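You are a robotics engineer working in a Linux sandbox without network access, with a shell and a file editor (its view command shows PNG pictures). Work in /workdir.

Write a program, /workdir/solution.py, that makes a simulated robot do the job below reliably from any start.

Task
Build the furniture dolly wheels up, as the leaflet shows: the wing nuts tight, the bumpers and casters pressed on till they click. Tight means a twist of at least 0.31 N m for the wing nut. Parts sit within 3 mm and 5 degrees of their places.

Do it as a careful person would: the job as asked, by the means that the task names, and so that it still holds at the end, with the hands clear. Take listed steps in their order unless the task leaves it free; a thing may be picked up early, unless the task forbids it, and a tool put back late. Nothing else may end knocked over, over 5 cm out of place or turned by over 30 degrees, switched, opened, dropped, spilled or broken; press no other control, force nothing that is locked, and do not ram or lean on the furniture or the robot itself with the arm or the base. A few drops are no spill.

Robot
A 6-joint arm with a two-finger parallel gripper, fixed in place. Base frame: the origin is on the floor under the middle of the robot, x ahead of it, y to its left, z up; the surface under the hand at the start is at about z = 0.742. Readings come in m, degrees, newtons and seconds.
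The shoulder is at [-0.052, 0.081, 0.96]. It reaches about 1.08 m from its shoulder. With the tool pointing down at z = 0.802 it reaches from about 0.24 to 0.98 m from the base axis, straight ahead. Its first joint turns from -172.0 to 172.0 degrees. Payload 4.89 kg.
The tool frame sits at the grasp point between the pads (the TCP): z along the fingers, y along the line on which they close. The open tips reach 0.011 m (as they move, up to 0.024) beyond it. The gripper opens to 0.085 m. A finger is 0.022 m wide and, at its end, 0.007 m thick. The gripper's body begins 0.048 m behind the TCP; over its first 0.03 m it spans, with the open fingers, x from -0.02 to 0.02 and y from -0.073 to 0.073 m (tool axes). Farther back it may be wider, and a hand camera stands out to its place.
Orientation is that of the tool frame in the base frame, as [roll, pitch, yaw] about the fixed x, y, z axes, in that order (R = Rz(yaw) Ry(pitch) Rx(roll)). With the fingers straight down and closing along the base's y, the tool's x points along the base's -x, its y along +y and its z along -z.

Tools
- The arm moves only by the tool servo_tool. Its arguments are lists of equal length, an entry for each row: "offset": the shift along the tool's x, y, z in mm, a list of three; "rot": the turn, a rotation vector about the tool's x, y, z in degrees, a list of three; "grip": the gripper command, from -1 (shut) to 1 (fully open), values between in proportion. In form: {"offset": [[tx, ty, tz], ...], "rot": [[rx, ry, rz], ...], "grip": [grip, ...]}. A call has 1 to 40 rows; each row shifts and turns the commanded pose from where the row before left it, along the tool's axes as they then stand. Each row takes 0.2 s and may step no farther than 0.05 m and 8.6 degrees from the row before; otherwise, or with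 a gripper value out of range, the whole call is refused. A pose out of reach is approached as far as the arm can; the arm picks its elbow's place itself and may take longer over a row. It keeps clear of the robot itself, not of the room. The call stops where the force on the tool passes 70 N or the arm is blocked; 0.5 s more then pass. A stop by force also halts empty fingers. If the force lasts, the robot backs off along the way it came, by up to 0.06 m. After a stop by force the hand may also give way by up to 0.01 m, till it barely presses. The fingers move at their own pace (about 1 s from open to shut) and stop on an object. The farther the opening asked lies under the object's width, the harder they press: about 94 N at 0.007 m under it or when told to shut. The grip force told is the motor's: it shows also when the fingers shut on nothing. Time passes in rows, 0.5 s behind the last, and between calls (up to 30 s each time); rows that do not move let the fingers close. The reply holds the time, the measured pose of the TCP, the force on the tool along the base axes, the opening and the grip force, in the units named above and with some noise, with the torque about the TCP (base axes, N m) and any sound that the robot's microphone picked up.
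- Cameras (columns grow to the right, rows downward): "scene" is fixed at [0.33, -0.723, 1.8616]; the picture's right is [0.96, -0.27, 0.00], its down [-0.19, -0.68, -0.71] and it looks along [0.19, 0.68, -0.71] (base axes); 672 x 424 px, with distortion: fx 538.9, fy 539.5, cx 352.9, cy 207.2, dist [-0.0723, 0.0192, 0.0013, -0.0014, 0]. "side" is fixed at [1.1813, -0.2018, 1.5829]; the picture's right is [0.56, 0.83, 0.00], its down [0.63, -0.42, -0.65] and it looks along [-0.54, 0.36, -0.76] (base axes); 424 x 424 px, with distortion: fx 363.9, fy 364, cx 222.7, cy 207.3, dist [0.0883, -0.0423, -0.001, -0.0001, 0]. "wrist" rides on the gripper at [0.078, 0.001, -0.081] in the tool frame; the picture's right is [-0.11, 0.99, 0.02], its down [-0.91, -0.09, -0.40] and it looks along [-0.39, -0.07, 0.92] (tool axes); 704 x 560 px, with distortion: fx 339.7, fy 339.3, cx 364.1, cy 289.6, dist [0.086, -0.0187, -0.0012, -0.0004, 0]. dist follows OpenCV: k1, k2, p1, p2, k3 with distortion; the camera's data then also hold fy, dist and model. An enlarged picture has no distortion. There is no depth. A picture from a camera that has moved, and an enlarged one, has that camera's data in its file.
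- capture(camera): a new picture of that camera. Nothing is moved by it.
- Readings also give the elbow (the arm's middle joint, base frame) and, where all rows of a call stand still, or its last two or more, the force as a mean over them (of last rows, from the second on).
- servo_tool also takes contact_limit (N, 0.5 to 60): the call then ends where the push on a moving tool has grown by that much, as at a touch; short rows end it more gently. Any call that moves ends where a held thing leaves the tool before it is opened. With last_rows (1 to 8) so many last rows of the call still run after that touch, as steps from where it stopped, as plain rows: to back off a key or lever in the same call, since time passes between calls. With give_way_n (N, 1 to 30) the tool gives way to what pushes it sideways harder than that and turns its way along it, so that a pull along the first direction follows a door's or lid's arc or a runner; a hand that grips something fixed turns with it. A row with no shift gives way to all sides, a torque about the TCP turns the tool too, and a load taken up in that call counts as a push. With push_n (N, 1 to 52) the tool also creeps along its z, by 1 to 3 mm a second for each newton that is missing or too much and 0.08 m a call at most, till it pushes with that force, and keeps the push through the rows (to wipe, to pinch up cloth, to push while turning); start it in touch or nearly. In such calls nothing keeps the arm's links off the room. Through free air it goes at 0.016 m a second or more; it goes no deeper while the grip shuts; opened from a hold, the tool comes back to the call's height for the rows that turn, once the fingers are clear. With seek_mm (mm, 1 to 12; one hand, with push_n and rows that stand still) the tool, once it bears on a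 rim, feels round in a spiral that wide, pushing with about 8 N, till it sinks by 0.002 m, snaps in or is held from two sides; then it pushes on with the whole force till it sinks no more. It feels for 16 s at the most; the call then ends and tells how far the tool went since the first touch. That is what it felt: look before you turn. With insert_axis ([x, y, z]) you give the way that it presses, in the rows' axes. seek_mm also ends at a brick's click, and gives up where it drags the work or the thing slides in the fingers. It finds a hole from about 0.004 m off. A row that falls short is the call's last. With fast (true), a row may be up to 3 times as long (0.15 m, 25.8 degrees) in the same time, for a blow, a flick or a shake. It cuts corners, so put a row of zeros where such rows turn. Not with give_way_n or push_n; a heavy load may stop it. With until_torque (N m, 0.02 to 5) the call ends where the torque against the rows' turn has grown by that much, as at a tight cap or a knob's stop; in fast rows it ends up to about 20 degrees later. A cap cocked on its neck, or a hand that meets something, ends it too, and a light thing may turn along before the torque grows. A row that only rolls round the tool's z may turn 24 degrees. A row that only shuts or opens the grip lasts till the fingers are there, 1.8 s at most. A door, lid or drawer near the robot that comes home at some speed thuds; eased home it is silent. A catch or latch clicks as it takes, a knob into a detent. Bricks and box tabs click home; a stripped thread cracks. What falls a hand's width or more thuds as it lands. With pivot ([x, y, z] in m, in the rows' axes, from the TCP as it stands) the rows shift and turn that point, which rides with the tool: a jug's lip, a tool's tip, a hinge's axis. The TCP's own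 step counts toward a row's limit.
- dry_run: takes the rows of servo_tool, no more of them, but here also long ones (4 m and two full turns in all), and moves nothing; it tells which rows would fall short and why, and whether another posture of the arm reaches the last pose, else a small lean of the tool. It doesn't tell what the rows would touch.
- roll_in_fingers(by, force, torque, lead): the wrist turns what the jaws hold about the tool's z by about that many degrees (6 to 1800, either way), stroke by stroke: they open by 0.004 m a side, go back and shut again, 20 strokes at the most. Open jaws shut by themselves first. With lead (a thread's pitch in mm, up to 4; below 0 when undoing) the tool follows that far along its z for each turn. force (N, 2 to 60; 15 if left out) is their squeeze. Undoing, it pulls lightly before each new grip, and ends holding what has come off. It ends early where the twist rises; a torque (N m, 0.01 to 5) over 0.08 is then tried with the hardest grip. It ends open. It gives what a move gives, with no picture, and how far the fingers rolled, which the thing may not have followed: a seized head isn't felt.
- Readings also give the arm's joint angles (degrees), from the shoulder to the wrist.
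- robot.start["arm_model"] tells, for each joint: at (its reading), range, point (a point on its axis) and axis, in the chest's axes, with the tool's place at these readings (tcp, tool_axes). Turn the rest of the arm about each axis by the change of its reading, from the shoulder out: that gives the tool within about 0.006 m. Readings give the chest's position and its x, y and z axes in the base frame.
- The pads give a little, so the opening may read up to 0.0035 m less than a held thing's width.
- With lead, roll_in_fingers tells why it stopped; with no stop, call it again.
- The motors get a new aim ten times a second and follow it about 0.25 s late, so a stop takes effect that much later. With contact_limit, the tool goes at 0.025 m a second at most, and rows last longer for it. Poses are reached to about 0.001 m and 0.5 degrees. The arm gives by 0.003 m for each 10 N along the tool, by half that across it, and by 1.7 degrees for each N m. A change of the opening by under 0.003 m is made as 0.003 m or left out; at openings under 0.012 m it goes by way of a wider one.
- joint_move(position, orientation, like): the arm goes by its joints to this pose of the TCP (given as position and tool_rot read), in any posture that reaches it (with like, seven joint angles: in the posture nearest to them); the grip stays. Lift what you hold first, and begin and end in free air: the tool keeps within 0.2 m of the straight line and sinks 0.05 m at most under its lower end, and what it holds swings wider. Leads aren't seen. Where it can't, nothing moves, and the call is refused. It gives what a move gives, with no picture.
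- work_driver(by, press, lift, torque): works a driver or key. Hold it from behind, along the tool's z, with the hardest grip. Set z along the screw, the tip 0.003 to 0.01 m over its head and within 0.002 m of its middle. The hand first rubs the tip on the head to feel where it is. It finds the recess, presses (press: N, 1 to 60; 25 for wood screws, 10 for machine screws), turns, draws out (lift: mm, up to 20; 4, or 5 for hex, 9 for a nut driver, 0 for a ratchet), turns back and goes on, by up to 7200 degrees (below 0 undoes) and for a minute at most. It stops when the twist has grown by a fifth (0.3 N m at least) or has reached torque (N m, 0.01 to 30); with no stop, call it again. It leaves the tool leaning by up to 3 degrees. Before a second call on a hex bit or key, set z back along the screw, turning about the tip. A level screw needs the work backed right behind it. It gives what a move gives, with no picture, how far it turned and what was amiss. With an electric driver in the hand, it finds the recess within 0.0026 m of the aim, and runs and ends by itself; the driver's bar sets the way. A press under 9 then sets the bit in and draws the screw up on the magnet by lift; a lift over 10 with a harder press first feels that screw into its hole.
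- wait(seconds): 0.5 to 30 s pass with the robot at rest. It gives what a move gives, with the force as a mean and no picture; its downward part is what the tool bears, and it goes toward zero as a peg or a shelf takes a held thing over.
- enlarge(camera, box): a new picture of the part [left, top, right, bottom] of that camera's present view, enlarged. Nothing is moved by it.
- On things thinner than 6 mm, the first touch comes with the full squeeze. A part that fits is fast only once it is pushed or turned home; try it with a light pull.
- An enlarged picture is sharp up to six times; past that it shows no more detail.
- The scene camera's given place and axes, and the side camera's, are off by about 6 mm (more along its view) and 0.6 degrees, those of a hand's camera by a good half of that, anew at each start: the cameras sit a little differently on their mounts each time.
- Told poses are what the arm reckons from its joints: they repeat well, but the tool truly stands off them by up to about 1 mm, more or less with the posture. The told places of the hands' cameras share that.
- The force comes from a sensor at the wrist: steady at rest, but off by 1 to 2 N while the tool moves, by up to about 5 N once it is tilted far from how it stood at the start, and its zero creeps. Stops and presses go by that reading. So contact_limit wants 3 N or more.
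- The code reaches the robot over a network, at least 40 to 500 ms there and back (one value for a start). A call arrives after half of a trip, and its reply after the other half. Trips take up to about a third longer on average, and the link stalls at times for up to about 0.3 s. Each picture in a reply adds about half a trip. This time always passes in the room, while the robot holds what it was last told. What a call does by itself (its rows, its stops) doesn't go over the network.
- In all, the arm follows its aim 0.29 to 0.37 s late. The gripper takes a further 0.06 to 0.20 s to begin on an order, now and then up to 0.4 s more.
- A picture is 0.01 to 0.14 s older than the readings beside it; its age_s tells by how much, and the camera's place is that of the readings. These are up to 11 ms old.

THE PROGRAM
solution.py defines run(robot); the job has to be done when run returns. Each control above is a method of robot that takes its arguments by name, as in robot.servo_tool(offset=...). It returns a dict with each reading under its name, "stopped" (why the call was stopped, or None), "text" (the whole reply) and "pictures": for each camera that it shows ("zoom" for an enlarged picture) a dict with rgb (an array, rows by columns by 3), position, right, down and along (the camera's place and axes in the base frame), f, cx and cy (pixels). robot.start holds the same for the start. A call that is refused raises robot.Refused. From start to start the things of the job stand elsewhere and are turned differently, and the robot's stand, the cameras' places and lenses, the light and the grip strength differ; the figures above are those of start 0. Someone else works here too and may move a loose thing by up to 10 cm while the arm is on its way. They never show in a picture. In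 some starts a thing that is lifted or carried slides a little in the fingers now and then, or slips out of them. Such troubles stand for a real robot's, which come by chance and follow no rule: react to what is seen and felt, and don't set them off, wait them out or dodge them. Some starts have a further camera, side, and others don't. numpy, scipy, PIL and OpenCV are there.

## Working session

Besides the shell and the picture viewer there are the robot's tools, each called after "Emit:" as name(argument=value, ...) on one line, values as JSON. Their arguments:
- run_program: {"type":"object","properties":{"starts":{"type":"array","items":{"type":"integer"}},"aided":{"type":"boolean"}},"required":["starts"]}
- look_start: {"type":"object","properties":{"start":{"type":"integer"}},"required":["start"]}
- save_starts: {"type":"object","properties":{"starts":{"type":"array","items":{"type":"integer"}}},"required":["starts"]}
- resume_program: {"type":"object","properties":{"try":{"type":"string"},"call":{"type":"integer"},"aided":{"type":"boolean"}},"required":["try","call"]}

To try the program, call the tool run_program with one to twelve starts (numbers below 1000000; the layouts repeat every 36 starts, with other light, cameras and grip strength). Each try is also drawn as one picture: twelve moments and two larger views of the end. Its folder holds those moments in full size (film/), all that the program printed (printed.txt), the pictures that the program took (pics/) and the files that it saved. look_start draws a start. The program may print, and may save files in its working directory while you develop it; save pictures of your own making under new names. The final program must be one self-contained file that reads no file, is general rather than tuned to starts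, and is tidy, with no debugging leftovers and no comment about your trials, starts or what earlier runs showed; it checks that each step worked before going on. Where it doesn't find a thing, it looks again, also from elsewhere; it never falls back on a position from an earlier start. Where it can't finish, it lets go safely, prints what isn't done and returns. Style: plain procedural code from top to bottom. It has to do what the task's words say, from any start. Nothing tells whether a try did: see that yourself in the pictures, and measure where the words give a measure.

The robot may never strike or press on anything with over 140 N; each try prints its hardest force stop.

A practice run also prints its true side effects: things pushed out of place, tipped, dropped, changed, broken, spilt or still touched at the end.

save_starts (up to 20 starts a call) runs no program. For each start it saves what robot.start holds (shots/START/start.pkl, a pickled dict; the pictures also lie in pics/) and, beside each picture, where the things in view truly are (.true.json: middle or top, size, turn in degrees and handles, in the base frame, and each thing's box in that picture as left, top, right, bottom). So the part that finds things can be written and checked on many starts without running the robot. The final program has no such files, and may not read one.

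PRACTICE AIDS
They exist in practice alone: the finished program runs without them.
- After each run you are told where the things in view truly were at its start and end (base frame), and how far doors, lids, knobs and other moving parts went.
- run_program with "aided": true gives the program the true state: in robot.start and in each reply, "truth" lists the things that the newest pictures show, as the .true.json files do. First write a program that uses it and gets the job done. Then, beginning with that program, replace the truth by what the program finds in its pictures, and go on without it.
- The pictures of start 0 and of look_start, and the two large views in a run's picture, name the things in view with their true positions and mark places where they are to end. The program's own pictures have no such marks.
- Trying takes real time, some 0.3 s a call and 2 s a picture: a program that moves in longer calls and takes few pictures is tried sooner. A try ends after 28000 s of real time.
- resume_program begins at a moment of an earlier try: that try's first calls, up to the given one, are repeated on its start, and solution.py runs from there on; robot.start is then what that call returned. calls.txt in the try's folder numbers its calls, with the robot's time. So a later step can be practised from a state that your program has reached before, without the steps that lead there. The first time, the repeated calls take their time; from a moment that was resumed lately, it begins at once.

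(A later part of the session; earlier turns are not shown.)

```bash
cd /workdir && cat src/i_main.py src/a_head.py src/d_arm.py debug.py
```

```text
# ---------------------------------------------------------------- the job

HIGH_PLACES = [(x * side, y, 480) for side, y in ((1, -110), (-1, 130)) for x in (380, 0, -380)]
LOW_PLACES = [(x * side, y, 350) for side, y in ((1, -90), (-1, 230)) for x in (-500, -250, 0, 250, 500)]
SEARCHES = ((HIGH_PLACES, False), (HIGH_PLACES, True), (LOW_PLACES, False), (LOW_PLACES, True))


def beside(kind, T, gap):
    """The loose parts that come within gap of a part in this pose, seen from above."""
    tree = KDTree(cloud(kind, T)[:, :2])
    return [part for part in world["loose"] if tree.query(cloud(part["kind"], part["T"])[:, :2])[0].min() < gap]


def next_move(kind, seat):
    """The part to move next and the plan for it: one that is in the way, else one of the kind. Searches if need be."""
    for places, thorough in ((None, False),) + SEARCHES:
        if places and not thorough:
            forget(*[part for part in world["loose"] if part["kind"] == kind])
        if places:
            survey(places, [kind], thorough)
        follow_up(kind, [])
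        parts = [part for part in world["loose"] if part["kind"] == kind]
        parts.sort(key=lambda part: (part["T"][2, 2] < 0.98, apart(at(part["T"]), arm["base"])))
        neighbours = [other for part in parts for other in beside(kind, part["T"], 40) if other["kind"] != kind]
        strays = [part for part in beside("deck", world["deck"], 3) if part["T"][2, 3] > world["level"] + 15]
        groups = beside(kind, world["deck"] @ seat, 6) + strays, parts + neighbours
        for group, lift in itertools.product(groups, (True, False)):
            for part in group:
                plan = plan_move(part, seat if part["kind"] == kind else None) if lift else plan_drag(part)
                log("plan", part["kind"], at(inv(world["deck"]) @ part["T"]).round(), *((plan["width"], plan["room"], plan["cost"], posture(part["T"] @ plan["grip"])[0].round(), plan["seat"] is not None and posture(world["deck"] @ plan["seat"] @ plan["grip"])[0].round()) if plan and lift else [plan and plan["way"], lift]))  #D
                if plan:
                    return part, plan
    return None, None


def bring(kind, seat):
    """Takes a part and sets it on the seat; one that lies badly is only moved. Tells whether there was one to take."""
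    part, plan = next_move(kind, seat)
    if not plan:
        return False
    world["tried"].append(part["T"] @ plan["grip"])
    if "way" in plan:
        drag(part, plan)
        return True
    pick(part, plan)
    world["tried"].clear()
    if plan["seat"] is None:
        put_aside()
        return True
    world["in work"], world["tight"], arm["clicked"] = plan["seat"], False, False
    slide_on(plan["seat"])
    if kind == "nut":
        start_thread()
    if kind == "caster" and plan["grip"][2, 2] < -0.99:
        press()
    let_go()
    return True


def mount(kind, seat):
    """One attempt to fill a seat. Tells whether there was anything to try."""
    if "lost" in world and "in work" not in world:
        sought, place = world.pop("lost")
        if len(world["tried"]) % 4 == 3:    # what eludes the hand again and again may not be the missing part
            survey(HIGH_PLACES, [sought])
        look_round(sought, place)
    for part in beside(kind, world["deck"] @ seat, 6):
        if part["kind"] == kind and part["T"][2, 2] > 0.98 and apart(at(part["T"]), at(world["deck"] @ seat)) < 2.5:
            forget(part)
            world["in work"] = seat
    if "in work" not in world and not bring(kind, seat):
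        return False
    if "in work" in world:
        done, seat = fasten(kind), world.pop("in work")
        if not done:
            world.setdefault("lost", (kind, at(world["deck"] @ seat)))
            raise Setback("the %s is not on its place" % kind)
        world.pop("lost", None)
        world["tight"] = arm["clicked"] = False
    return True


def free_hand():
    """After a setback: lays down what is still held and brings the open hand into free air."""
    try:
        if arm["held"]:
            world.pop("in work", None)
            return put_aside()
    except Setback:
        held, arm["held"] = arm["held"], None
        if held:
            feel(placed(arm["aim"], np.r_[at(arm["aim"])[:2], world["level"] + 25]), 4, 5)
            world["lost"] = held["kind"], at(arm["T"] @ held["grip"])
    set_fingers(arm["gap"] + 12, loaded=True)
    if clearance(arm["aim"], OPEN, obstacles(), floor=30) < 30:
        feel(drawn_in(raised(arm["aim"], HOVER), 0), 15, 5)


def explore():
    if not find_deck():
        raise Setback("the deck is not to be seen")
    find_leaflet()
    for places, thorough in SEARCHES[:2]:
        try:
            survey(places, list(SEATS), thorough)
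        except MISHAPS as setback:
            print("Trying again: %s." % setback)
            free_hand()
    world["table"] = cv2.convexHull(obstacles()[:, :2].astype(np.float32))


def build():
    for kind in SEATS:
        for _ in range(40):
            if not free_seats(kind):
                break
            checkpoint()  #D
            try:
                if not mount(kind, free_seats(kind)[0]):
                    print("No %s is found that the hand can take." % kind)
                    return
            except MISHAPS as setback:
                print("Trying again: %s." % setback)
                free_hand()
        if free_seats(kind):
            raise Setback("too many attempts with the %ss" % kind)


def run(robot):
    wake(robot)
    try:
        explore()
        build()
    except (*MISHAPS, robot.Refused) as setback:
        print("Giving up: %s." % setback)
    try:
        if "deck" in world:
            free_hand()
            travel(lookout(outward(at(world["deck"])), 500, 150))
    except (*MISHAPS, robot.Refused) as setback:
        print("The hand stays where it is: %s." % setback)
    left = ["%d x %s" % (count, kind) for kind in SEATS
            if (count := len(SEATS[kind]) - [name for name, _ in world["built"]].count(kind))]
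    print("Not done: " + ", ".join(left) + "." if left else "The dolly is built.")
"""Builds the furniture dolly wheels up: bumpers, battens, washers, wing nuts, casters.

Lengths are in mm, angles in degrees, poses are 4 x 4 matrices in the base frame.
Everything is located by fitting edge models of the parts to pictures of the hand camera.
"""
import itertools

import cv2
import numpy as np
from numpy.linalg import inv, norm
from scipy.spatial import KDTree
from scipy.spatial.transform import Rotation

UP = np.array([0.0, 0.0, 1.0])
TABLE_ABOUT = 742.0   # the height that the task names; the true one is measured
TIGHT = 0.31          # N m; the nuts get well over this
SURE, FAIR, LIKELY = 0.78, 0.72, 0.52     # shares of a shape's edges that a picture has to bear out
WHITE = 243           # a pixel with all colours over this is washed out
arm = {}      # the robot and its latest readings
world = {}    # what has been found on the table
shapes = {}   # edge models at the size of this kit


class Setback(Exception):
    """A step did not go as planned."""


MISHAPS = (Setback, ValueError, cv2.error)    # the last two come from a fit that breaks down on a poor picture


# ---------------------------------------------------------------- geometry

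def shift(x, y, z):
    T = np.eye(4)
    T[:3, 3] = x, y, z
    return T


def turn(vector):
    T = np.eye(4)
    T[:3, :3] = cv2.Rodrigues(np.radians(np.array(vector, float)))[0]
    return T


def rx(angle):
    return turn([angle, 0, 0])


def ry(angle):
    return turn([0, angle, 0])


def rz(angle):
    return turn([0, 0, angle])


def at(T):
    return T[:3, 3]


def apply(T, points):
    return np.asarray(points, float) @ T[:3, :3].T + T[:3, 3]


def placed(T, position):
    """T with its origin at position."""
    return shift(*(position - at(T))) @ T


def raised(T, height):
    return shift(0, 0, height) @ T


def turned(T, vector, pivot):
    """T turned by a rotation vector about a point."""
    return shift(*pivot) @ turn(vector) @ shift(*-np.asarray(pivot)) @ T


def rotvec(T):
    return Rotation.from_matrix(T[:3, :3]).as_rotvec(degrees=True)


def unit(v):
    return v / (norm(v, axis=-1, keepdims=True) + 1e-12)


def bearing(v):
    return np.degrees(np.arctan2(v[1], v[0]))


def wrap(angle, period=360):
    return (angle + period / 2) % period - period / 2


def between(a, b):
    return np.degrees(np.arccos(np.clip(unit(a) @ unit(b), -1, 1)))


def apart(a, b):
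    """Level distance of two points."""
    return norm((np.asarray(a)[..., :2] - np.asarray(b)[..., :2]), axis=-1)


# ---------------------------------------------------------------- the arm

HAND_DOWN = np.diag([-1.0, 1.0, -1.0, 1.0])
OPEN = 85.0
HOVER = 70.0    # the hand looks at a part from this far behind its grip
WRIST = 68.0    # radius of the wrist's housings


def hand(position, heading, tilt=0.0):
    """Tool pose whose camera looks along heading, the fingers swung that way by tilt from straight down."""
    return shift(*position) @ rz(heading) @ ry(-tilt) @ HAND_DOWN


def read_arm_model(start):
    """Link lengths, from the axes of the joints."""
    model = start["arm_model"]
    point, axis = np.array(model["point"]) * 1000, np.array(model["axis"])

    def link(a, b):
        return norm(np.cross(point[b] - point[a], axis[1]))

    wrist = point[5] + axis[1] * ((point[6] - point[5]) @ axis[1])
    wrist = wrist + axis[5] * ((point[6] - wrist) @ axis[5])
    arm.update(base=np.array(start["chest position"]) * 1000 + [point[0][0], point[0][1], point[1][2]],
               upper=link(1, 3), fore=link(3, 4), aside=(wrist - point[0]) @ axis[1],
               neck=norm(np.cross(wrist - point[4], axis[1])), hand=norm(np.array(model["tcp"]) * 1000 - wrist))


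def posture(T):
    """Base turn and the three wrist angles for a tool pose, and the forearm's end (out, up) from the shoulder."""
    z = T[:3, 2]
    wrist = at(T) - arm["hand"] * z - arm["base"]
    swing = np.arctan2(wrist[1], wrist[0]) - np.arcsin(min(1, arm["aside"] / norm(wrist[:2])))
    out, left = np.array([np.cos(swing), np.sin(swing), 0]), np.array([-np.sin(swing), np.cos(swing), 0])
    back = unit(z[2] * out - (z @ out) * UP)
    end = wrist + arm["neck"] * back
    pitch, roll = np.arctan2(-back[2], -back @ out), np.arctan2(-back @ T[:3, 1], back @ T[:3, 0])
    return np.degrees([swing, pitch, np.arcsin(z @ left), roll]), np.array([end @ out, end[2]])


def in_reach(T, spare=8):
    (_, pitch, side, roll), end = posture(T)
    return bool(abs(roll) < 172 and abs(side) < 72 and abs(pitch) < 100 and end[0] > 130
                and norm(end) < arm["upper"] + arm["fore"] - spare)


def path(A, B, step=45.0, twist=7.5):
    """Poses from A to B on a straight line; the wrist angles blend, so none runs past its end."""
    first, last = posture(A)[0], posture(B)[0]
    count = max(1, int(np.ceil(norm(at(B) - at(A)) / step)))
    while True:
        poses = [A]
        for share in np.arange(1, count + 1) / count:
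            swing, pitch, side, roll = first + share * (last - first)
            poses.append(shift(*(at(A) + share * (at(B) - at(A)))) @ rz(swing) @ ry(-pitch) @ rx(side) @ rz(-roll)
                         @ HAND_DOWN)
        widest = max(norm(rotvec(inv(a) @ b)) for a, b in zip(poses, poses[1:]))
        if widest <= twist:
            return poses[1:]
        count = max(count + 1, int(count * widest / twist))


def note(reply):
    T = shift(*np.array(reply["position"]) * 1000)
    T[:3, :3] = Rotation.from_euler("xyz", reply["tool_rot"], degrees=True).as_matrix()
    arm.update(T=T, gap=reply["finger_gap"] * 1000, squeeze=reply["gripper_force"],
               force=np.array(reply.get("mean force", reply["force"])), twist=reply["wrist_torque"][2])
    arm["clicked"] |= any(line.startswith("heard") and ("snap" in line or "click" in line)
                          for line in reply["text"].splitlines())
    arm["clock"] = reply["clock"]  #D
    return reply


def follow_aim(travel, stopped):
    """Rows add to the commanded pose, which the readings only scatter round: keep a running estimate of it."""
    off, twist = at(arm["T"]) - at(arm["aim"]), rotvec(arm["T"] @ inv(arm["aim"]))
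    if stopped or norm(off) > 2.5 or norm(twist) > 1.2:
        arm.update(aim=arm["T"], doubt=np.ones(2))
        return
    doubt = arm["doubt"] + [0.05 + arm["doubt"][1] * (travel / 150) ** 2, 0.02]
    arm["doubt"] = gain = doubt / (doubt + 1)
    arm["aim"] = shift(*gain[0] * off) @ turned(arm["aim"], gain[1] * twist, at(arm["aim"]))


def slipped():
    """Notes that the hand has lost its load, and where."""
    held, arm["held"] = arm["held"], None
    world["lost"] = held["kind"], at(arm["T"] @ held["grip"])
    return Setback("the %s slipped out of the fingers" % held["kind"])


def send(poses, openings=None, loaded=False, **options):
    """Runs the tool through poses, a row each. A loaded tool is held off its commanded pose by what it bears on."""
    openings = openings or [arm["opening"]] * len(poses)
    for k in range(0, len(poses), 40):
        chain = [arm["aim"]] + poses[k:k + 40]
        steps = [inv(a) @ b for a, b in zip(chain, chain[1:])]
        reply = note(arm["robot"].servo_tool(
            offset=[at(s).round(3).tolist() for s in steps], rot=[rotvec(s).round(4).tolist() for s in steps],
            grip=[float(np.clip(2 * o / OPEN - 1, -1, 1)) for o in openings[k:k + 40]], **options))
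        arm.update(aim=chain[-1], opening=openings[k:k + 40][-1])
        extra = [l[:110] for l in reply["text"].split("\n") if not l.startswith(("clock", "position", "tool_rot", "force", "wrist_torque", "finger_gap", "gripper_force", "joint angles", "elbow", "joints allow", "chest", "mean force", "stops so far")) and "as was asked" not in l]  #D
        if extra: log("  !", extra, at(arm["T"]), arm["force"])  #D
        if reply["stopped"] or not loaded:
            follow_aim(norm(at(chain[-1]) - at(chain[0])), reply["stopped"])
        if arm["held"] and (arm["gap"] < arm["held"]["least"] or "left the tool" in (reply["stopped"] or "")):
            raise slipped()
        if (reply["stopped"] or "out of reach" in reply["text"]) and not (options or loaded):
            raise Setback("the arm was stopped on its way")
        if reply["stopped"]:
            break
    return reply


def go(*targets, step=45.0, rest=1, **options):
    poses = [arm["aim"]]
    for T in targets:
        poses += path(poses[-1], T, step) + [T] * rest
    return send(poses[1:], **options)


def feel(T, force=6.0, step=2.5):
    """Creeps to T; tells whether it touched something on the way."""
    return bool(go(T, step=step, contact_limit=force)["stopped"])


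def set_fingers(opening, **options):
    return send([arm["aim"]], [min(opening, OPEN)], **options)


def told_pose(picture):
    T = shift(*np.array(picture["position"]) * 1000)
    T[:3, :3] = Rotation.from_matrix(np.c_[picture["right"], picture["down"], picture["along"]]).as_matrix()
    return T


def sight(tool, picture=None):
    """The view that the hand camera has from this tool pose; without a picture it only tells what would show."""
    lens, screens = picture or arm["lens"], [(finger_planes(arm["gap"]), tool)]
    if arm["held"]:
        screens.append((shapes[arm["held"]["kind"]]["planes"], tool @ arm["held"]["grip"]))
    return dict(rgb=lens["rgb"], size=np.array(lens["rgb"].shape[1::-1]), f=lens["f"], blurs={}, screens=screens,
                centre=np.array([lens["cx"], lens["cy"]]) - 0.5, told=tool @ arm["mount"], tool=tool)


def look(points=None, margin=0.0):
    """A view from the hand camera: all of it, or enlarged round the points with a margin in mm."""
    whole = sight(arm["T"])
    size = whole["size"]
    low, high = np.zeros(2), size
    if points is not None:
        points = np.atleast_2d(points)
        uv = pixels(whole, points)
        pad = whole["f"] * margin / np.maximum(apply(inv(eye_of(whole)), points)[:, 2:], 20)
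        low, high = np.clip((uv - pad).min(0), 0, size), np.clip((uv + pad).max(0), 0, size)
        half = size / 2 * np.clip(((high - low) / size).max(), 1 / 6, 1)
        middle = np.clip((low + high) / 2, half, size - half)
        low, high = middle - half, middle + half
    picture = arm["robot"].enlarge(camera="wrist", box=[int(round(v)) for v in (*low, *high)])["pictures"]["zoom"]
    return sight(told_pose(picture) @ inv(arm["mount"]), picture)


def wake(robot):
    for store in (arm, world, shapes):
        store.clear()
    arm.update(robot=robot, eye_fix=np.eye(4), doubt=np.ones(2), held=None, clicked=False, dazzled=False)
    world.update({"loose": [], "built": [], "tried": [], "empty": [], "rack score": LIKELY, "tight": False})
    note(robot.start)
    read_arm_model(robot.start)
    lens = robot.start["pictures"].get("wrist") or robot.capture(camera="wrist")["pictures"]["wrist"]
    arm.update(aim=arm["T"], opening=OPEN, lens=lens, mount=inv(arm["T"]) @ told_pose(lens))



import pickle, time, builtins, traceback
RESUME = None
DBG = dict(calls=0, file=None, t0=time.time())
def log(*a):
    np.set_printoptions(precision=1, suppress=True, linewidth=200)
    if DBG["file"] is None: DBG["file"] = open("log.txt", "w")
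    builtins.print("%d %.0fs" % (DBG["calls"], arm.get("clock", 0)), *[round(float(x), 2) if isinstance(x, (float, np.floating)) else x for x in a], flush=True, file=DBG["file"])
def print(*a):
    log("##", *a)
    if not a[0].startswith("Trying"): builtins.print(DBG["calls"], DBG.get("setbacks", 0), a[0][:44], flush=True); return
    DBG["setbacks"] = DBG.get("setbacks", 0) + 1
    if DBG["setbacks"] == LIMIT: raise Setback("debug limit")
LIMIT = 14
class Counted:
    def __init__(s, robot): s.r = robot; s.start = robot.start; s.Refused = robot.Refused
    def __getattr__(s, name):
        def call(**k):
            reply = DBG["reply"] = getattr(s.r, name)(**k); DBG["calls"] += 1
            return reply
        return call
def checkpoint():
    log("checkpoint", "real %.0f cpu %.0f" % (time.time() - DBG["t0"], time.process_time()))
    pickle.dump(dict(arm={k: v for k, v in arm.items() if k != "robot"} | dict(lens=dict(arm["lens"], rgb=np.zeros(arm["lens"]["rgb"].shape[:2] + (0,)))), world=world, calls=DBG["calls"]), open("ck%d.pkl" % DBG["calls"], "wb"))
_run = run
def run(robot):
    global wake, explore
    if RESUME:
        def wake(robot):
            d = pickle.load(open(RESUME, "rb")); arm.update(clicked=False); arm.update(d["arm"], robot=robot); world.update(d["world"]); DBG["calls"] = d["calls"]
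            build_shapes(world["scale"]); upgrade()
        def explore(): pass
    try:
        _run(Counted(robot))
    except Exception:
        log(traceback.format_exc()); raise
    finally:
        checkpoint()

def upgrade():
    arm.setdefault("dazzled", False)
    for k, v in {"tried": [], "rack score": 0.7, "bench": world["deck"]}.items(): world.setdefault(k, v)
    for p in world["loose"]: p.setdefault("askew", False)
    if "lost" in world and not isinstance(world["lost"], tuple): world["lost"] = next(k for k in SEATS if free_seats(k)), world["lost"]
    world.setdefault("tight", False)
    world.setdefault("empty", [])
    built, world["built"] = world["built"], []
    for k, T in built: add_built(k, T)

DROPS = {}
_travel = travel
def travel(T):
    held = arm["held"]
    rng = DBG.setdefault("rng", np.random.default_rng(int(abs(world["level"]) * 1e6) % 100000))
    if held and DROPS.get(held["kind"], 0) > 0 and rng.random() < 0.6:
        stops = route(arm["aim"], T, obstacles())
        if stops:
            DROPS[held["kind"]] -= 1
            poses = [arm["aim"]]
            for S in stops: poses += path(poses[-1], S) + [S]
            k = max(2, int(len(poses) * rng.random() ** 0.6))
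            rows = (poses + poses[-1:] * 2)[1:k + 2]
            arm["held"] = None
            send(rows, [arm["opening"]] * (len(rows) - 2) + [held["width"] + 8] * 2)
            world["lost"] = held["kind"], at(arm["T"] @ held["grip"])
            log("FORCED", held["kind"], apply(inv(world["deck"]), world["lost"][1]))
            raise Setback("forced drop " + held["kind"])
    _travel(T)

UNTIL = 10 ** 9
_checkpoint = checkpoint
def checkpoint():
    _checkpoint()
    if DBG["calls"] > UNTIL and not DBG.get("over"): DBG["over"] = 1; raise Setback("debug end")
```

```bash
cd /workdir && cat src/f_survey.py; cat exp/rp.py; cat ed.py
```

```text
# ---------------------------------------------------------------- what stands on the table
# world["loose"] lists the parts that are still to be fitted, each with its kind, pose T and score;
# world["built"] lists (kind, pose on the deck) of those that are in place.

def things(skip=None):
    """(shape name, pose) of everything known, but for one loose part."""
    return ([(name, world[name]) for name in ("deck", "rack", "leaflet") if name in world]
            + [(kind, world["deck"] @ T) for kind, T in world["built"]]
            + [(part["kind"], part["T"]) for part in world["loose"] if part is not skip])


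def cloud(name, T):
    return apply(T, shapes[name]["cloud"])


def centre(name, T):
    return apply(T, shapes[name]["middle"])


def screened(view, point, radius, others):
    """The view, knowing that these other things may stand between the camera and what lies round point."""
    ray = unit(at(eye_of(view)) - point)
    near = [(shapes[name]["planes"], T) for name, T in others if name not in ("deck", "rack")
            and norm(np.cross(centre(name, T) - point, ray)) < radius + shapes[name]["radius"]]
    return dict(view, screens=view["screens"] + near)


def ground(point):
    """The height of what lies under a point: the table, the rack, the deck or a batten on it."""
    s = world["scale"]
    x, y, _ = apply(inv(world["deck"]), point) / s
    height = DECK_TOP if abs(x) < 194 and abs(y) < 129 else 0
    if any(kind == "batten" and abs(x) < 152 and abs(y - T[1, 3] / s) < 22 for kind, T in world["built"]):
        height = BATTEN_TOP
    if "rack" in world:
        x, y, _ = apply(inv(world["rack"]), point) / s
        if -111 < x < 96 and abs(y) < 158:
            height = RACK_BAR if x < -45 else RACK_BOARD
    return world["level"] + height * s


def settle(kind, T, eye):
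    """A pose found at the table's level, slid along the line of sight up onto what it lies on."""
    middle = centre(kind, T)
    for height in np.array([BATTEN_TOP, RACK_BAR, DECK_TOP, RACK_BOARD]) * world["scale"]:
        way = (eye - middle) / (eye[2] - middle[2]) * height
        if abs(ground(middle + way) - world["level"] - height) < 1:
            return shift(*way) @ T
    return T


def holders(kind):
    """The poses in which this kind of part may stand ready: on the rack or, a caster, loose in a socket."""
    if kind not in ("washer", "caster"):
        return []
    x, z = (0, RACK_POST) if kind == "washer" else (RACK_HOLES, RACK_BAR)
    poses = [world["rack"] @ shift(*np.array([x, y, z]) * world["scale"]) for y in RACK_ROW if "rack" in world]
    return poses + [world["deck"] @ seat for seat in free_seats(kind) if kind == "caster" and not free_seats("nut")]


def rest_poses(kind, place, yaws=None):
    """The ways in which a part lies on a level top, with its middle over place."""
    faces = [np.eye(4)]
    if kind == "caster":
        faces = [shift(0, 0, 16.5 * world["scale"]) @ ry(-1) @ rx(side * 93) for side in (1, -1)]
    yaws = yaws or {"batten": range(0, 180, 2), "nut": range(0, 180, 12), "caster": range(0, 360, 10)}.get(kind, [0])
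    poses = [rz(yaw) @ face for face in faces for yaw in yaws]
    return [shift(*place) @ shift(*-centre(kind, T)[:2], 0) @ T for T in poses]


def upturned(kind, T):
    return T @ turned(np.eye(4), [180, 0, 0], shapes[kind]["middle"])


def shown(kind, T):
    """The name of the shape that shows: a caster that stands has its stem in a hole."""
    return "caster head" if kind == "caster" and T[2, 2] > 0.98 else kind


def pin_down(name, guesses, within, others=()):
    """Enlarges a thing that has about one of the guessed poses; gives its pose, the score and the view."""
    shape, lean, middle = shapes[name], 2 * name.startswith("caster"), centre(name, guesses[0])
    view = look(np.vstack([cloud(name, T)[::5] for T in guesses]), within + 3)
    view = screened(view, middle, shape["radius"] + within, others)
    starts = search(shape, guesses, view, within, 2 + lean) or guesses[:1]
    T, score = best_fit(fit(shape, T, [view], (3, 3, 0, lean, lean, 8)) for T in starts)
    return T, score * exposure(shape, T, view), view


def missing(kind):
    """How many parts of a kind are not surely accounted for."""
    known = [name for name, _ in world["built"]] + [part["kind"] for part in world["loose"] if part["score"] > SURE]
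    return len(SEATS[kind]) - known.count(kind)


def add_part(kind, T, score, askew=False):
    """Lists a part that was seen, unless a better seen thing has its place."""
    def overlaps(name, other):
        if askew:
            return name == kind and norm(centre(name, other) - centre(kind, T)) < 8
        return min(apart(cloud(name, other), centre(kind, T)).min(),
                   apart(cloud(kind, T), centre(name, other)).min()) < 6

    rivals = [part for part in world["loose"] if overlaps(part["kind"], part["T"])]
    taken = any((name != "batten" or kind == name) and overlaps(name, world["deck"] @ seat)
                for name, seat in world["built"])
    if score < LIKELY or taken or any(part["score"] >= score for part in rivals):
        return None
    log("found", kind, at(inv(world["deck"]) @ T), T[2, 2], score)  #D
    part = dict(kind=kind, T=T, score=score, askew=askew)
    forget(*rivals)
    world["loose"].append(part)
    return part


def add_built(kind, T):
    world["built"].append((kind, T))
    shapes["dolly"] = joined(shapes["dolly"], shapes[shown(kind, T)], T, {"bumper": 0.3, "batten": 0.5}.get(kind, 0))


def forget(*parts):
    world["loose"] = [part for part in world["loose"] if not any(part is other for other in parts)]


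def lose(part):
    """Strikes a part off the list, and notes where to look for it first."""
    forget(part)
    world.update(lost=(part["kind"], centre(part["kind"], part["T"])), empty=[])


def landmarks(kind):
    """The well-known things that may hide a part of this kind, or be taken for one."""
    return ([(part["kind"], part["T"]) for part in world["loose"] if part["score"] > SURE]
            + [(name, T) for name, T in things() if name == "leaflet"]
            + [(name, world["deck"] @ T) for name, T in world["built"] if name != "batten" or kind == "batten"])


def spot(kind, view, middle, within):
    """Looks for parts of a kind that lie level round middle in the present view."""
    shape, eye, others = shapes[kind], at(eye_of(view)), landmarks(kind)
    view = screened(view, middle, 1.5 * within + shape["radius"], others)
    for T in search(shape, rest_poses(kind, np.r_[middle[:2], world["level"]]), view, within, 3, 25):
        if kind == "batten":
            T = settle(kind, T, eye)
            add_part(kind, *pin_down(kind, [T @ rz(yaw / 2) for yaw in range(-4, 5)], 25)[:2])
        elif fit(shape, T, [view], (3, 3, 0, 0, 0, 8))[1] > LIKELY - 0.12:
            rest = settle(kind, T, eye)
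            place = np.r_[centre(kind, rest)[:2], world["level"] + rest[2, 3] - T[2, 3]]
            if not any(apart(place, at(seat)) < 12 for seat in holders(kind)):
                add_part(kind, *pin_down(kind, rest_poses(kind, place), 8, others)[:2])
        if missing(kind) <= 0:
            break


def any_poses(kind, middle, eye):
    """A part turned every way about middle."""
    if kind == "batten":
        poses = [rz(yaw) @ ry(pitch) @ rx(roll)
                 for yaw in range(0, 180, 2) for pitch in (-6, 0, 6) for roll in (0, 20, -20, 45, -45, 90, -90, 180)]
    else:
        facing = turn(between(UP, eye - middle) * unit(np.cross(UP, eye - middle)))
        spins = [facing @ rz(spin) for spin in range(0, 360, 15)]
        period = {"nut": 180, "caster": 360}.get(kind, 1)
        sides = [ry(lean) @ rz(side) for lean in range(0, 61 if kind == "washer" else 181, 15)
                 for side in np.arange(0, period, 15 / (np.sin(np.radians(lean)) + 0.01))]
        poses = [spin @ side for side in sides for spin in spins]
    return [shift(*middle - centre(kind, T)) @ T for T in poses]


def hunt(kind, view, middle, within, rises):
    """Fits of a part that lies any way round middle, or so much higher: (pose, score), the best first."""
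    shape, eye, others, found = shapes[kind], at(eye_of(view)), landmarks(kind), []
    view, size = screened(view, middle, 1.5 * within + shape["radius"], others), min(shape["radius"], 50)
    for rise in rises:
        point = middle + (eye - middle) * rise / (eye[2] - middle[2])
        for T in search(shape, any_poses(kind, point, eye), view, within, 30, cell=size / 20):
            for reach in (size / 8, 2.5, 1.5):
                T, score = fit(shape, T, [view], (8, 8, 30, 15, 15, 15), reach)
                if score < 0.25:
                    break
            if kind != "washer" or abs(T[:3, 2] @ unit(eye - at(T))) > 0.4:    # edge-on, any line looks like one
                found.append((T, score * exposure(shape, T, view)))
    return sorted(found, key=lambda result: -result[1])


def peer(place, distance, aside=0):
    """Brings the open hand over a place, so that the camera looks down on it."""
    set_fingers(OPEN)
    others = obstacles()
    for tilt, more in itertools.product((0, 12, 25, 38, 50), (0, 50, 100)):
        T = hand(place, outward(place), tilt) @ shift(-45, aside, -distance - more)
        if clearance(T, OPEN, others) > 15:
            return travel(T)


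def could_lie(kind, T):
    """Whether a part in this pose neither floats nor is sunk into the table or a thing on it."""
    points = cloud(kind, T)[::5]
    gaps = heights = points[:, 2] - world["level"]
    for name, P in [(name, world[name]) for name in ("deck", "rack") if name in world] + landmarks("batten"):
        local = apply(inv(P), points)
        for faces in shapes[name]["planes"]:
            gaps = np.minimum(gaps, (local @ faces[:, :3].T - faces[:, 3]).max(1))
    return heights.min() > -4 and gaps.min() < 30 and np.mean(gaps < -3) < 0.09


def fit_freely(kind, T, views, reach):
    """Fits a part, any way up, to several views; a pose in which it could not lie scores nothing."""
    shape = shapes[kind]
    for span in (reach, 2.0):
        T, score = fit(shape, T, views, (8, 8, 8, 10, 10, 10), span)
    return T, score * max(exposure(shape, T, view) for view in views) if could_lie(kind, T) else 0


def polish(kind, T, score, views):
    """Hops from a fit to better ones nearby, as long as there are any."""
    size, before = min(shapes[kind]["radius"], 40), 0
    hops = [shift(*way * size * axis) for axis in np.eye(3) for way in (0.2, -0.2, 0.5, -0.5)]
    hops += [turned(np.eye(4), angle * axis, shapes[kind]["middle"]) for axis in np.eye(3)
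             for angle in (20, -20, 45, -45, 90, -90, 180)]
    while before + 0.01 < score < 0.88:
        before = score
        T, score = best_fit([(T, score)] + [fit_freely(kind, T @ hop, views, size / 5) for hop in hops])
    return T, score


def inspect(kind, middle):
    """Looks closely, from two sides, where a part seems to be; lists it, however it lies."""
    shape, views = shapes[kind], []
    distance, depth = 85 + shape["radius"], round(15 + shape["radius"] / 4)
    for side in (-0.45, 0.45):
        peer(middle, distance, side * distance)
        views.append(screened(look(middle, shape["radius"] + 25), middle, shape["radius"] + 20, landmarks(kind)))
    lean = 2 * (kind == "caster")
    level = [fit(shape, T, views, (3, 3, 0, lean, lean, 8)) for view in views
             for T in search(shape, rest_poses(kind, np.r_[middle[:2], ground(middle)]), view, 25)]
    best, score = best_fit(level)
    askew, free = False, []
    for view, other in (views, views[::-1]) if score < 0.85 else ():
        for T, _ in hunt(kind, view, middle, 25, (-0.4 * depth, 0.6 * depth))[:8]:
            ray = unit(centre(kind, T) - at(eye_of(view)))
            on_ray = [shift(*way * ray) @ T for way in range(-depth, depth + 1)]
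            free.append(fit_freely(kind, max(on_ray, key=lambda P: agreement(shape, P, [other])), views, 3))
    free.sort(key=lambda result: -result[1])
    for T, both in (polish(kind, *result, views) for result in free[:1] if result[1] > LIKELY):
        if both > score + 0.06:
            best, score, askew = T, both, True
    log("inspect", kind, at(inv(world["deck"]) @ shift(*middle)), score, askew, best is not None and best[:3].round(2).tolist())  #D
    least = FAIR + {"batten": 0.1, "bumper": -0.1}.get(kind, 0)    # long edges abound; large circles do not
    if score < least or not add_part(kind, best, max(score, SURE + 0.01), askew and shown(kind, best) == kind):
        world["empty"].append((kind, middle))


def follow_up(kind, leads):
    """Inspects the doubtful parts and the likeliest leads (pose, score), till no part of the kind is missing."""
    doubtful, looks = [part for part in world["loose"] if part["kind"] == kind and part["score"] <= SURE], 5
    forget(*doubtful)
    for T, score in sorted(leads + [(part["T"], part["score"]) for part in doubtful], key=lambda lead: -lead[1]):
        middle = centre(kind, T)
        settled = world["empty"] + [(name, centre(name, other)) for name, other in things()]
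        fresh = all(name != kind or apart(middle, place) > 20 for name, place in settled)
        if missing(kind) > 0 and looks and score > 0.4 and fresh and on_bench(middle):
            log("lead", kind, score)  #D
            looks -= 1
            inspect(kind, middle)


def on_bench(point, margin=0):
    """Whether a point lies where the parts of this job are laid out."""
    return (abs(apply(inv(world["bench"]), point)[:2] - [0, 75]) < [700 + margin, 350 + margin]).all()


def heights_round(place):
    """How high over the table the middle of a stray part may be."""
    return (15, 45, 75) if apart(place, at(world["deck"])) < 320 else (18,)


def look_round(kind, place, within=140):
    """Looks from above for a part near a place."""
    middle, before = np.r_[place[:2], world["level"]], missing(kind)
    peer(middle, 220)
    spot_in_holders(kind)
    view = look() if kind == "batten" else look(middle, within + 40)
    if missing(kind) >= before:
        spot(kind, view, middle, within)
    follow_up(kind, hunt(kind, view, middle, within, heights_round(middle)) if missing(kind) >= max(before, 1) else [])


def spot_in_holders(kind):
    yaws = range(0, 360, 10) if kind == "caster" else [0]
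    for seat in holders(kind):
        if in_sight(sight(arm["T"]), cloud(kind, seat)).all():
            add_part(kind, *pin_down(shown(kind, seat), [seat @ rz(yaw) for yaw in yaws], 5)[:2])


def find_rack(view):
    guesses = [shift(*at(view["tool"])[:2], world["level"]) @ rz(yaw) for yaw in range(0, 360, 2)]
    turns = [rz(flip + yaw / 2) for flip in (0, 180) for yaw in range(-4, 5)]
    found = [pin_down("rack", [T @ R for R in turns], 30) for T in search(shapes["rack"], guesses, view, 320, 3)]
    T, score, _ = best_fit(found, (None, 0, None))
    log("rack", score)  #D
    if score > world["rack score"]:
        world["rack"], world["rack score"] = T, score


def find_leaflet():
    """The leaflet is a bright board that leans back, somewhere behind the deck."""
    views = []
    for x in (-120, 120):
        go(hand(apply(world["deck"], [x, -20, 430]), bearing(world["deck"][:3, 1]), 28), rest=2)
        views.append(look())
    places = apply(world["deck"], np.mgrid[-300:301:7, 130:420:5, 0:1].reshape(3, -1).T)
    brightness = [np.log(smoothed(view, 1.2)[..., 0]) for view in views]
    results = []
    for yaw, lean in itertools.product(range(-30, 31, 2), (25, 29, 33)):
        T, contrast, rims = placed(world["deck"], np.zeros(3)) @ rz(yaw), 0, []
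        for grow in (-5, 7):
            corners = np.array([(x * (207 + grow), 0, 148 + z * (148 + grow)) for x, z in CORNERS])
            rims.append(apply(T @ rx(-lean), np.linspace(corners, np.roll(corners, -1, 0), 9)[1:-1].reshape(-1, 3)))
        for view, picture in zip(views, brightness):
            inside, outside = (cv2.remap(picture, pixels(view, places[:, None] + rim).astype(np.float32), None,
                                         cv2.INTER_LINEAR, borderMode=cv2.BORDER_REPLICATE) for rim in rims)
            contrast += np.clip(inside - outside, -0.25, 0.25).mean(1) / len(views)
        results.append((contrast.max(), placed(T, places[contrast.argmax()])))
    contrast, T = max(results, key=lambda result: result[0])
    log("leaflet", contrast, at(inv(world["deck"]) @ T), bearing((inv(world["deck"]) @ T)[:3, 0]))  #D
    if contrast > 0.05:
        world["leaflet"] = T


def survey(places, kinds, thorough=False):
    """Scans the table, patch by patch, from places high over the bench. A thorough scan is for parts that lie askew."""
    stations = [drawn_in(hand(place, outward(place)), 0) for place in apply(world["bench"], places)]
    stations = [T for T in stations if clearance(T, OPEN, obstacles()) > 25]
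    square, leads = 100 * np.c_[np.array(CORNERS + ((0, 0),)), np.zeros(5)], {kind: [] for kind in kinds}

    def best_for(middle):
        return max(stations, key=lambda T: (in_sight(sight(T), middle + square).sum(), -apart(middle, at(T))))

    grid = at(world["deck"]) + np.mgrid[-900:901:150, -900:901:150, 0:1].reshape(3, -1).T
    patches = [(middle, best_for(middle)) for middle in grid
               if 300 < apart(middle, arm["base"]) < 1200 and on_bench(middle, 60)]
    world["rack score"] = min(world["rack score"], FAIR)
    for station in stations:
        if all(missing(kind) <= 0 for kind in kinds):
            break
        set_fingers(OPEN)
        travel(station)
        view = look()
        if missing("washer") + missing("caster") > 0:
            find_rack(view)
            spot_in_holders("caster")
            spot_in_holders("washer")
        areas = [(at(station), 300, ["batten"])]
        areas += [(middle, 95, ["caster", "nut", "washer", "bumper"]) for middle, best in patches if best is station]
        for middle, within, sought in areas:
            middle = np.r_[middle[:2], world["level"]]
            wanted = [kind for kind in sought if kind in kinds and missing(kind) > 0]
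            patch = look(middle, within + 40) if wanted and within < 100 else view
            for kind in wanted:
                if thorough:
                    leads[kind] += hunt(kind, patch, middle, within, heights_round(middle))[:6]
                else:
                    spot(kind, patch, middle, within)
        for kind in kinds if thorough else ():
            follow_up(kind, [lead for lead in leads[kind] if lead[1] > FAIR])
    for kind in kinds:
        follow_up(kind, leads[kind])
exec(open('/workdir/exp/off.py').read())
import os,re
def log(*a): print(*a)
def picmap(run):
    R=f'/workdir/runs/{run}'
    calls=[int(l.split()[0]) for l in open(R+'/calls.txt') if 'enlarge' in l]
    files=sorted(glob.glob(R+'/pics/*_zoom.png'),key=lambda f:int(os.path.basename(f).split('_')[0]))
    return dict(zip(calls[len(calls)-len(files):],files))
def ck(run,call=10**6):
    cs=sorted(int(re.findall(r'ck(\d+)',f)[0]) for f in glob.glob(f'/workdir/runs/{run}/ck*.pkl')); c=max([c for c in cs if c<=call] or cs[:1])
    d=pickle.load(open(f'/workdir/runs/{run}/ck{c}.pkl','rb')); arm.clear(); world.clear(); arm.update(d['arm']); world.update(d['world']); build_shapes(world['scale']); upgrade(); return c
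def picture(run,call):
    f=picmap(run)[call]; p=json.load(open(f[:-3]+'json')); p['rgb']=cv2.imread(f)[...,::-1].copy(); return p
def pview(run,call):
    p=picture(run,call); return sight(told_pose(p)@inv(arm['mount']),p)
import glob
def sub(old,new):
    hits=[f for f in sorted(glob.glob('/workdir/src/*.py')) if old in open(f).read()]
    assert len(hits)==1 and open(hits[0]).read().count(old)==1,(hits,old)
    s=open(hits[0]).read(); open(hits[0],'w').write(s.replace(old,new))
def func(name,new):
    import re
    for f in sorted(glob.glob('/workdir/src/*.py')):
        s=open(f).read(); m=re.search(r'^def %s\(.*?(?=\n\n\n|\n*\Z)'%name,s,re.S|re.M)
        if m:
            t=s[:m.start()]+new.strip('\n')+s[m.end():]
            open(f,'w').write(re.sub(r'\n{4,}','\n\n\n',t).rstrip('\n')+'\n'); return
    raise KeyError(name)
```

```bash
cd /workdir && cat exp/cal3.py; cat exp/off.py; cat src/b_models.py
```

```text
import sys; __name__='x'
exec(open('/workdir/exp/cal.py').read())
run=sys.argv[1]; V=calib(run); final=world['deck']; mount=arm['mount'].copy()
if run=='059_start103':
    d,_=adjust(true_height(final@sized(world['scale']),V[11:]),V,4,1.0); final=placed(final,at(d))
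lev=final[2,3]; ef=arm['eye_fix'].copy()
rng=np.random.default_rng(int(run.split('start')[1])); out=[]
for trial in range(4):
    E=ef@shift(*rng.normal(0,3.5,2),(12,-12,15,-15)[trial])@turn(rng.normal(0,0.35,3))
    arm['mount']=mount@E
    for v in V: v['told']=v['tool']@arm['mount']
    arm['eye_fix']=np.eye(4); deck=spot_deck(V[0],[final@sized(world['scale'])])
    if deck is None: out.append(None); continue
    least=1
    for k in range(3,16,2):
        if k>11: deck=true_height(deck,V[11:k])
        deck,s=adjust(deck,V[:k],10 if k==3 else 4,1.0)
        if min(agreement(shapes['plain deck'],deck,[v]) for v in V[:k][-2:])<0.6 or s<0.75:
            seat=arm['eye_fix']; d2,s2=adjust(adjust(deck,V[:k],20,1.0)[0],V[:k],8,1.0)
            if s2>s: deck,s=d2,s2
            else: arm['eye_fix']=seat
        least=min(least,s)
    out.append((round(float(deck[2,3]-lev),1),round(float(s),2),round(float(least),2)))
print(run[:3]+':'+run[9:],*out)
import pickle,glob,json,sys,time
for f in sorted(glob.glob('/workdir/src/[a-z]_*.py')): exec(compile(open(f).read(),f,'exec'))
np.set_printoptions(precision=2,suppress=True,linewidth=170)
sys.path.insert(0,'/workdir')
DATA={int(p.split('start')[1].split('/')[0]):p for p in sorted(glob.glob('/workdir/runs/01[2-4]_start*/data.pkl'))}
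cur={}
def load(n):
    d=pickle.load(open(DATA[n],'rb')); arm.clear(); arm.update(d['arm']); world.clear(); world.update(d['world']); build_shapes(world['scale'])
    for V in d['V']: V['big']['rgb']=cv2.imdecode(V['big']['jpg'],1)
    cur.update(d=d,V=d['V'][1],n=n); return d
def truth(n):
    th={}
    for f in glob.glob(f'/workdir/shots/{n}/pics/*.true.json'):
        for t in json.load(open(f))['things']: th[tuple(t['centre'])]=t
    return list(th.values())
class Fake:
    def enlarge(s,camera,box):
        V=cur['V']; B=V['big']; L=arm['lens']; k=704/(box[2]-box[0]); H=round((box[3]-box[1])*k)
        f=L['f']*k; cx=(L['cx']-box[0])*k; cy=(L['cy']-box[1])*k; q=f/B['f']
        src=B['rgb'] if q>0.7 else cv2.GaussianBlur(B['rgb'],(0,0),0.45/q)
        rgb=V['wide']['rgb'] if k<1.01 else cv2.warpAffine(src,np.array([[q,0,cx-.5-q*B['centre'][0]],[0,q,cy-.5-q*B['centre'][1]]]),(704,H))
        T=V['wide']['told']
        return dict(pictures=dict(zoom=dict(rgb=rgb,f=f,cx=cx,cy=cy,position=at(T)/1000,right=T[:3,0],down=T[:3,1],along=T[:3,2])))
def goto(k):
    cur['V']=cur['d']['V'][k]; arm['T']=arm['aim']=cur['V']['T']; arm['robot']=Fake()
def draw(img,view,shape,T,col=(255,255,0)):
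    p,_,_=outline(shape,T,at(eye_of(view)))
    for u,v in pixels(view,p): cv2.circle(img,(int(u*8+.5),int(v*8+.5)),4,col,-1,cv2.LINE_AA,3)
def save(imgs,out,cols):
    h=max(i.shape[0] for i in imgs); w=max(i.shape[1] for i in imgs); M=np.zeros((h*((len(imgs)+cols-1)//cols),w*cols,3),np.uint8)
    for k,i in enumerate(imgs): M[k//cols*h:k//cols*h+i.shape[0],k%cols*w:k%cols*w+i.shape[1]]=i
    cv2.imwrite(out,M[...,::-1])

def upgrade():
    arm.setdefault("dazzled", False)
    for k, v in {"tried": [], "rack score": 0.7, "bench": world["deck"]}.items(): world.setdefault(k, v)
    for p in world["loose"]: p.setdefault("askew", False)
    if "lost" in world and not isinstance(world["lost"], tuple): world["lost"] = next(k for k in SEATS if free_seats(k)), world["lost"]
    world.setdefault("tight", False)
    world.setdefault("empty", [])
    built, world["built"] = world["built"], []
    for k, T in built: add_built(k, T)

# ---------------------------------------------------------------- edge models
# A convex solid is a stack of closed outlines. A shape holds points along the edges of its
# solids and of its holes, each with the normals of the two faces that meet there.

def lathe(profile, T=np.eye(4), sides=40):
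    a = np.arange(sides) * 2 * np.pi / sides
    unit_ring = np.c_[np.cos(a), np.sin(a)] / np.cos(np.pi / sides)
    return apply(T, [np.c_[r * unit_ring, np.full(sides, z)] for r, z in profile])


def prism(outline, low, high, T=np.eye(4)):
    return apply(T, [[(x, y, z) for x, y in outline] for z in (low, high)])


def block(x0, x1, y0, y1, z0, z1):
    return prism([(x0, y0), (x1, y0), (x1, y1), (x0, y1)], z0, z1)


def hole(radius, T):
    """A circle on the face that looks along the z of T."""
    return lathe([(radius, 0)], T)[0], T[:3, 2]


def skin(stack, spacing):
    """Points all over a solid's faces."""
    bottom, top = (np.broadcast_to(ring.mean(0), ring.shape) for ring in (stack[0], stack[-1]))
    rings, points = [bottom, *stack, top], []
    for a, b in zip(rings, rings[1:]):
        layers = np.linspace(a, b, int(norm(b - a, axis=1).max() / spacing) + 2)
        for here, ahead in zip(layers.swapaxes(0, 1), np.roll(layers, -1, 1).swapaxes(0, 1)):
            points.append(np.linspace(here, ahead, int(norm(ahead - here, axis=1).max() / spacing) + 2).reshape(-1, 3))
    return np.vstack(points)


def make_shape(solids, holes=(), scale=1.0, spacing=2.5, middle=None):
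    """solids: (stack of outlines, weight of each outline's edge); holes count fully."""
    edges, planes = [], []
    for stack, weights in solids:
        stack = stack * scale
        weights = np.broadcast_to(weights, len(stack))
        ahead = np.roll(stack, -1, axis=1)
        walls = unit(np.cross(ahead[:-1] - stack[:-1], stack[1:] - stack[:-1]))
        cap = np.broadcast_to(unit(np.cross(stack[0], ahead[0]).sum(0)), (1,) + stack.shape[1:])
        normals = np.concatenate([cap, walls, cap])
        corners = np.concatenate([stack[:1], stack])
        normals = normals * np.sign(((corners - stack.mean(axis=(0, 1))) * normals).sum(2, keepdims=True))
        faces = np.concatenate([normals, (corners * normals).sum(2, keepdims=True)], axis=2)
        planes.append(np.vstack([faces[0, :1], faces[-1, :1], faces[1:-1].reshape(-1, 4)]))
        for i, k in np.ndindex(stack.shape[:2]):
            edges.append((stack[i, k], ahead[i, k], normals[i, k], normals[i + 1, k], weights[i], False))
            if i:
                edges.append((stack[i - 1, k], stack[i, k], normals[i, k - 1], normals[i, k],
                              (weights[i - 1] + weights[i]) / 2, False))
    for ring, normal in holes:
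        edges += [(a * scale, b * scale, normal, normal, 1.0, True) for a, b in zip(ring, np.roll(ring, -1, 0))]
    rows = []
    for a, b, left, right, weight, drawn in edges:
        count = max(1, round(norm(b - a) / spacing))
        rest = np.r_[unit(b - a), left, right, weight, drawn or left @ right < 0.9]
        rows += [np.concatenate([a + (b - a) * (k + 0.5) / count, rest]) for k in range(count)]
    rows = np.array(rows)
    points = rows[:, :3]
    middle = (points.min(0) + points.max(0)) / 2 if middle is None else np.array(middle) * scale
    cloud = np.vstack([points[rows[:, 13] > 0]] + [skin(stack * scale, spacing) for stack, _ in solids])
    cloud = cloud[np.unique(np.round(cloud / max(spacing, 3.5)), axis=0, return_index=True)[1]]
    return dict(points=points, along=rows[:, 3:6], left=rows[:, 6:9], right=rows[:, 9:12], weight=rows[:, 12],
                crease=rows[:, 13] > 0, planes=planes, middle=middle, radius=norm(points - middle, axis=1).max(),
                cloud=cloud, tree=KDTree(cloud))


def joined(shape, other, T, weight):
    """A shape with another one fixed to it in pose T."""
    R = T[:3, :3].T
    added = dict(points=apply(T, other["points"]), cloud=apply(T, other["cloud"]),
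                 along=other["along"] @ R, left=other["left"] @ R, right=other["right"] @ R,
                 weight=weight * other["weight"], crease=other["crease"])
    planes = [np.c_[faces[:, :3] @ R, faces[:, 3] + faces[:, :3] @ R @ at(T)] for faces in other["planes"]]
    both = {key: np.concatenate([shape[key], added[key]]) for key in added}
    return dict(shape, planes=shape["planes"] + planes, **both)


CORNERS = ((1, 1), (-1, 1), (-1, -1), (1, -1))
PIN, BOLT, SOCKET = (176, 111), (48, 62), 128     # places on the deck and along a batten
DECK_TOP, BATTEN_TOP, SOCKET_TOP, WASHER_TOP = 18, 42, 44, 44
PIN_TOP, BOLT_TOP, STEM = 32.3, 55.5, 21
AXLE = (12, 0, 40)
RACK_BOARD, RACK_POST, RACK_BAR = 8, 20, 24         # heights on the rack that holds washers and casters
RACK_HOLES, RACK_ROW = -76.5, (-120, -40, 40, 120)
PIN_PROFILE = [(4, DECK_TOP), (4, PIN_TOP - 2.5), (2.3, PIN_TOP)]
BOLT_PROFILE = [(4, DECK_TOP), (4, BOLT_TOP - 1.5), (2.75, BOLT_TOP)]
# The parts in the leaflet's order, with their places on the deck; and how far over its place each first meets it.
SEATS = {"bumper": [(x, y, DECK_TOP) for x in (PIN[0], -PIN[0]) for y in (PIN[1], -PIN[1])],
         "batten": [(0, y, DECK_TOP) for y in (BOLT[1], -BOLT[1])],
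         "washer": [(x, y, BATTEN_TOP) for x in (-BOLT[0], BOLT[0]) for y in (BOLT[1], -BOLT[1])],
         "nut": [(x, y, WASHER_TOP) for x in (-BOLT[0], BOLT[0]) for y in (BOLT[1], -BOLT[1])],
         "caster": [(x, y, SOCKET_TOP) for x in (SOCKET, -SOCKET) for y in (BOLT[1], -BOLT[1])]}
ENTRY = {"bumper": 14.3, "batten": 37.5, "washer": 13.5, "nut": 11.5, "caster": STEM}


def deck_shape(scale):
    rim = [(173 * sx + 16.9 * np.cos(a), 108 * sy + 16.9 * np.sin(a))
           for k, (sx, sy) in enumerate(CORNERS) for a in np.radians(np.arange(0, 91, 15) + 90 * k)]
    posts = [(lathe(profile, shift(x * sx, y * sy, 0), 16), (0, 0.3, 1))
             for (x, y), profile in ((PIN, PIN_PROFILE), (BOLT, BOLT_PROFILE)) for sx, sy in CORNERS]
    return make_shape([(prism(rim, 0, DECK_TOP - 0.2), (0.1, 0.5))] + posts, scale=scale, spacing=6)


def build_shapes(scale):
    """All parts of the kit keep their proportions; scale is the size of this one."""
    def add(name, solids, holes=(), spacing=2.5, middle=None):
        shapes[name] = make_shape(solids, holes, scale, spacing, middle)

    shapes["deck"] = shapes["dolly"] = deck_shape(scale)    # the dolly grows as parts are fitted
    add("pin", [(lathe(PIN_PROFILE, sides=24), (0.3, 0.3, 1))], spacing=1)
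    add("bolt", [(lathe([(4, 46)] + BOLT_PROFILE[1:], sides=24), (0, 0.4, 1))], spacing=1)
    add("bumper", [(lathe([(20, 0), (22, 3), (22, 13), (20, 16)]), (0.7, 0.4, 0.6, 1))],
        [hole(4.3, shift(0, 0, 16)), hole(5.8, rx(180))])    # its hole is countersunk underneath
    add("washer", [(lathe([(15, 0), (15, 2)]), (0.3, 1))], [hole(4.5, shift(0, 0, 2))])
    wing = [(7, 2), (17, 7), (21, 16), (18.8, 22), (13, 21.2), (7, 11.5)]
    add("nut", [(lathe([(9.5, 0), (8, 12)]), (0.3, 1))]
        + [(prism(wing, -1.75, 1.75, rz(a) @ rx(90)), 0.6) for a in (0, 180)],
        [hole(4.27, shift(0, 0, 12)), hole(4.27, rx(180))], 1.5)
    ends = [shift(side * SOCKET, 0, 26) for side in (1, -1)]
    flange = [(12.85, -2), (12, 0)]
    add("socket", [(lathe(flange, shift(0, 0, SOCKET_TOP)), (0.3, 1))], [hole(7.25, shift(0, 0, SOCKET_TOP))])
    add("batten", [(block(-150, 150, -20, 20, 0, 23.9), (0.3, 1))] + [(lathe(flange, T), (0.3, 1)) for T in ends],
        [hole(4.6, shift(side * BOLT[0], 0, 24)) for side in (1, -1)] + [hole(7.25, T) for T in ends], 4)
    fork = [(6.3, 48.7), (-13.8, 20.2), (-13.8, 9.5), (14.9, 9.5), (22.9, 40.1), (18, 48.7)]
    head = [(lathe([(11.8, 0), (16, 3.1), (16, 11.2)]), 0.5),
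            (lathe([(21.9, -9.7), (24.9, -5.9), (24.9, 5.9), (21.9, 9.7)], shift(*AXLE) @ rx(90)), 1)]
    head += [(prism(fork, side * 11, side * 13.8, rx(90)), (0.4, 1)) for side in (1, -1)]
    hubs = [hole(15, shift(*AXLE) @ rx(a) @ shift(0, 0, 9.7)) for a in (90, -90)]
    add("caster", head + [(lathe([(3.1, -STEM), (4.95, 3 - STEM), (4.95, 0)], sides=20), (1, 0.5, 0.5))], hubs,
        middle=AXLE)
    add("caster head", head, hubs)
    add("rack", [(block(-107, 92, -154, 154, 0, RACK_BOARD), (0.3, 1)),
                 (block(-107, -47, -154, 154, RACK_BOARD, RACK_BAR), (0.2, 0.7))]
        + [(lathe([(7, RACK_BOARD), (7, RACK_POST)], shift(0, y, 0), 16), 0) for y in RACK_ROW],
        [hole(5.5, shift(RACK_HOLES, y, RACK_BAR)) for y in RACK_ROW], 5)
    shapes["leaflet"] = make_shape([(prism([(0, 0), (280, 0), (170, 272), (120, 272)], -218, 218, rz(90) @ rx(90)), 1)],
                                   spacing=10)


def hidden(planes, points, eye):
    """Which of the points are covered, seen from eye, by convex solids given as their planes."""
    covered = np.zeros(len(points), bool)
    for faces in planes:
        start = points @ faces[:, :3].T - faces[:, 3] + 0.2
        slope = faces[:, :3] @ eye - faces[:, 3] + 0.2 - start
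        cut = -start / np.where(abs(slope) < 1e-9, 1e-9, slope)
        covered |= np.where(slope < 0, cut, 0).max(1, initial=0) < np.where(slope >= 0, cut, 1).min(1, initial=1)
    return covered


def tip_depth(gap):
    """How far the fingertips reach beyond the TCP at this opening."""
    return np.sqrt(57 ** 2 - (gap / 2 - 6) ** 2) - 33


def finger_boxes(gap):
    """The fingers as boxes (x0, x1, y0, y1, z0, z1) in the tool frame."""
    tip, y = tip_depth(gap), gap / 2
    one = [(-11.5, 11.5, y, y + 7.5, tip - 38, tip), (-9, 9, y + 2, y + 16, tip - 38, tip - 9),
           (-15, 15, y, y + 21, tip - 62, tip - 37), (-20, 20, y + 2, y + 36, tip - 90, tip - 48)]
    return one + [(x0, x1, -y1, -y0, z0, z1) for x0, x1, y0, y1, z0, z1 in one]


def finger_planes(gap):
    """The fingers and the palm, as they screen the hand camera."""
    axes = np.array([[-1, 0, 0], [1, 0, 0], [0, -1, 0], [0, 1, 0], [0, 0, -1], [0, 0, 1]])
    palm = (-38, 38, -45, 45, -90, -63)
    return [np.c_[axes, np.array(box) * axes.sum(1) + 1.5] for box in finger_boxes(gap) + [palm]]
```

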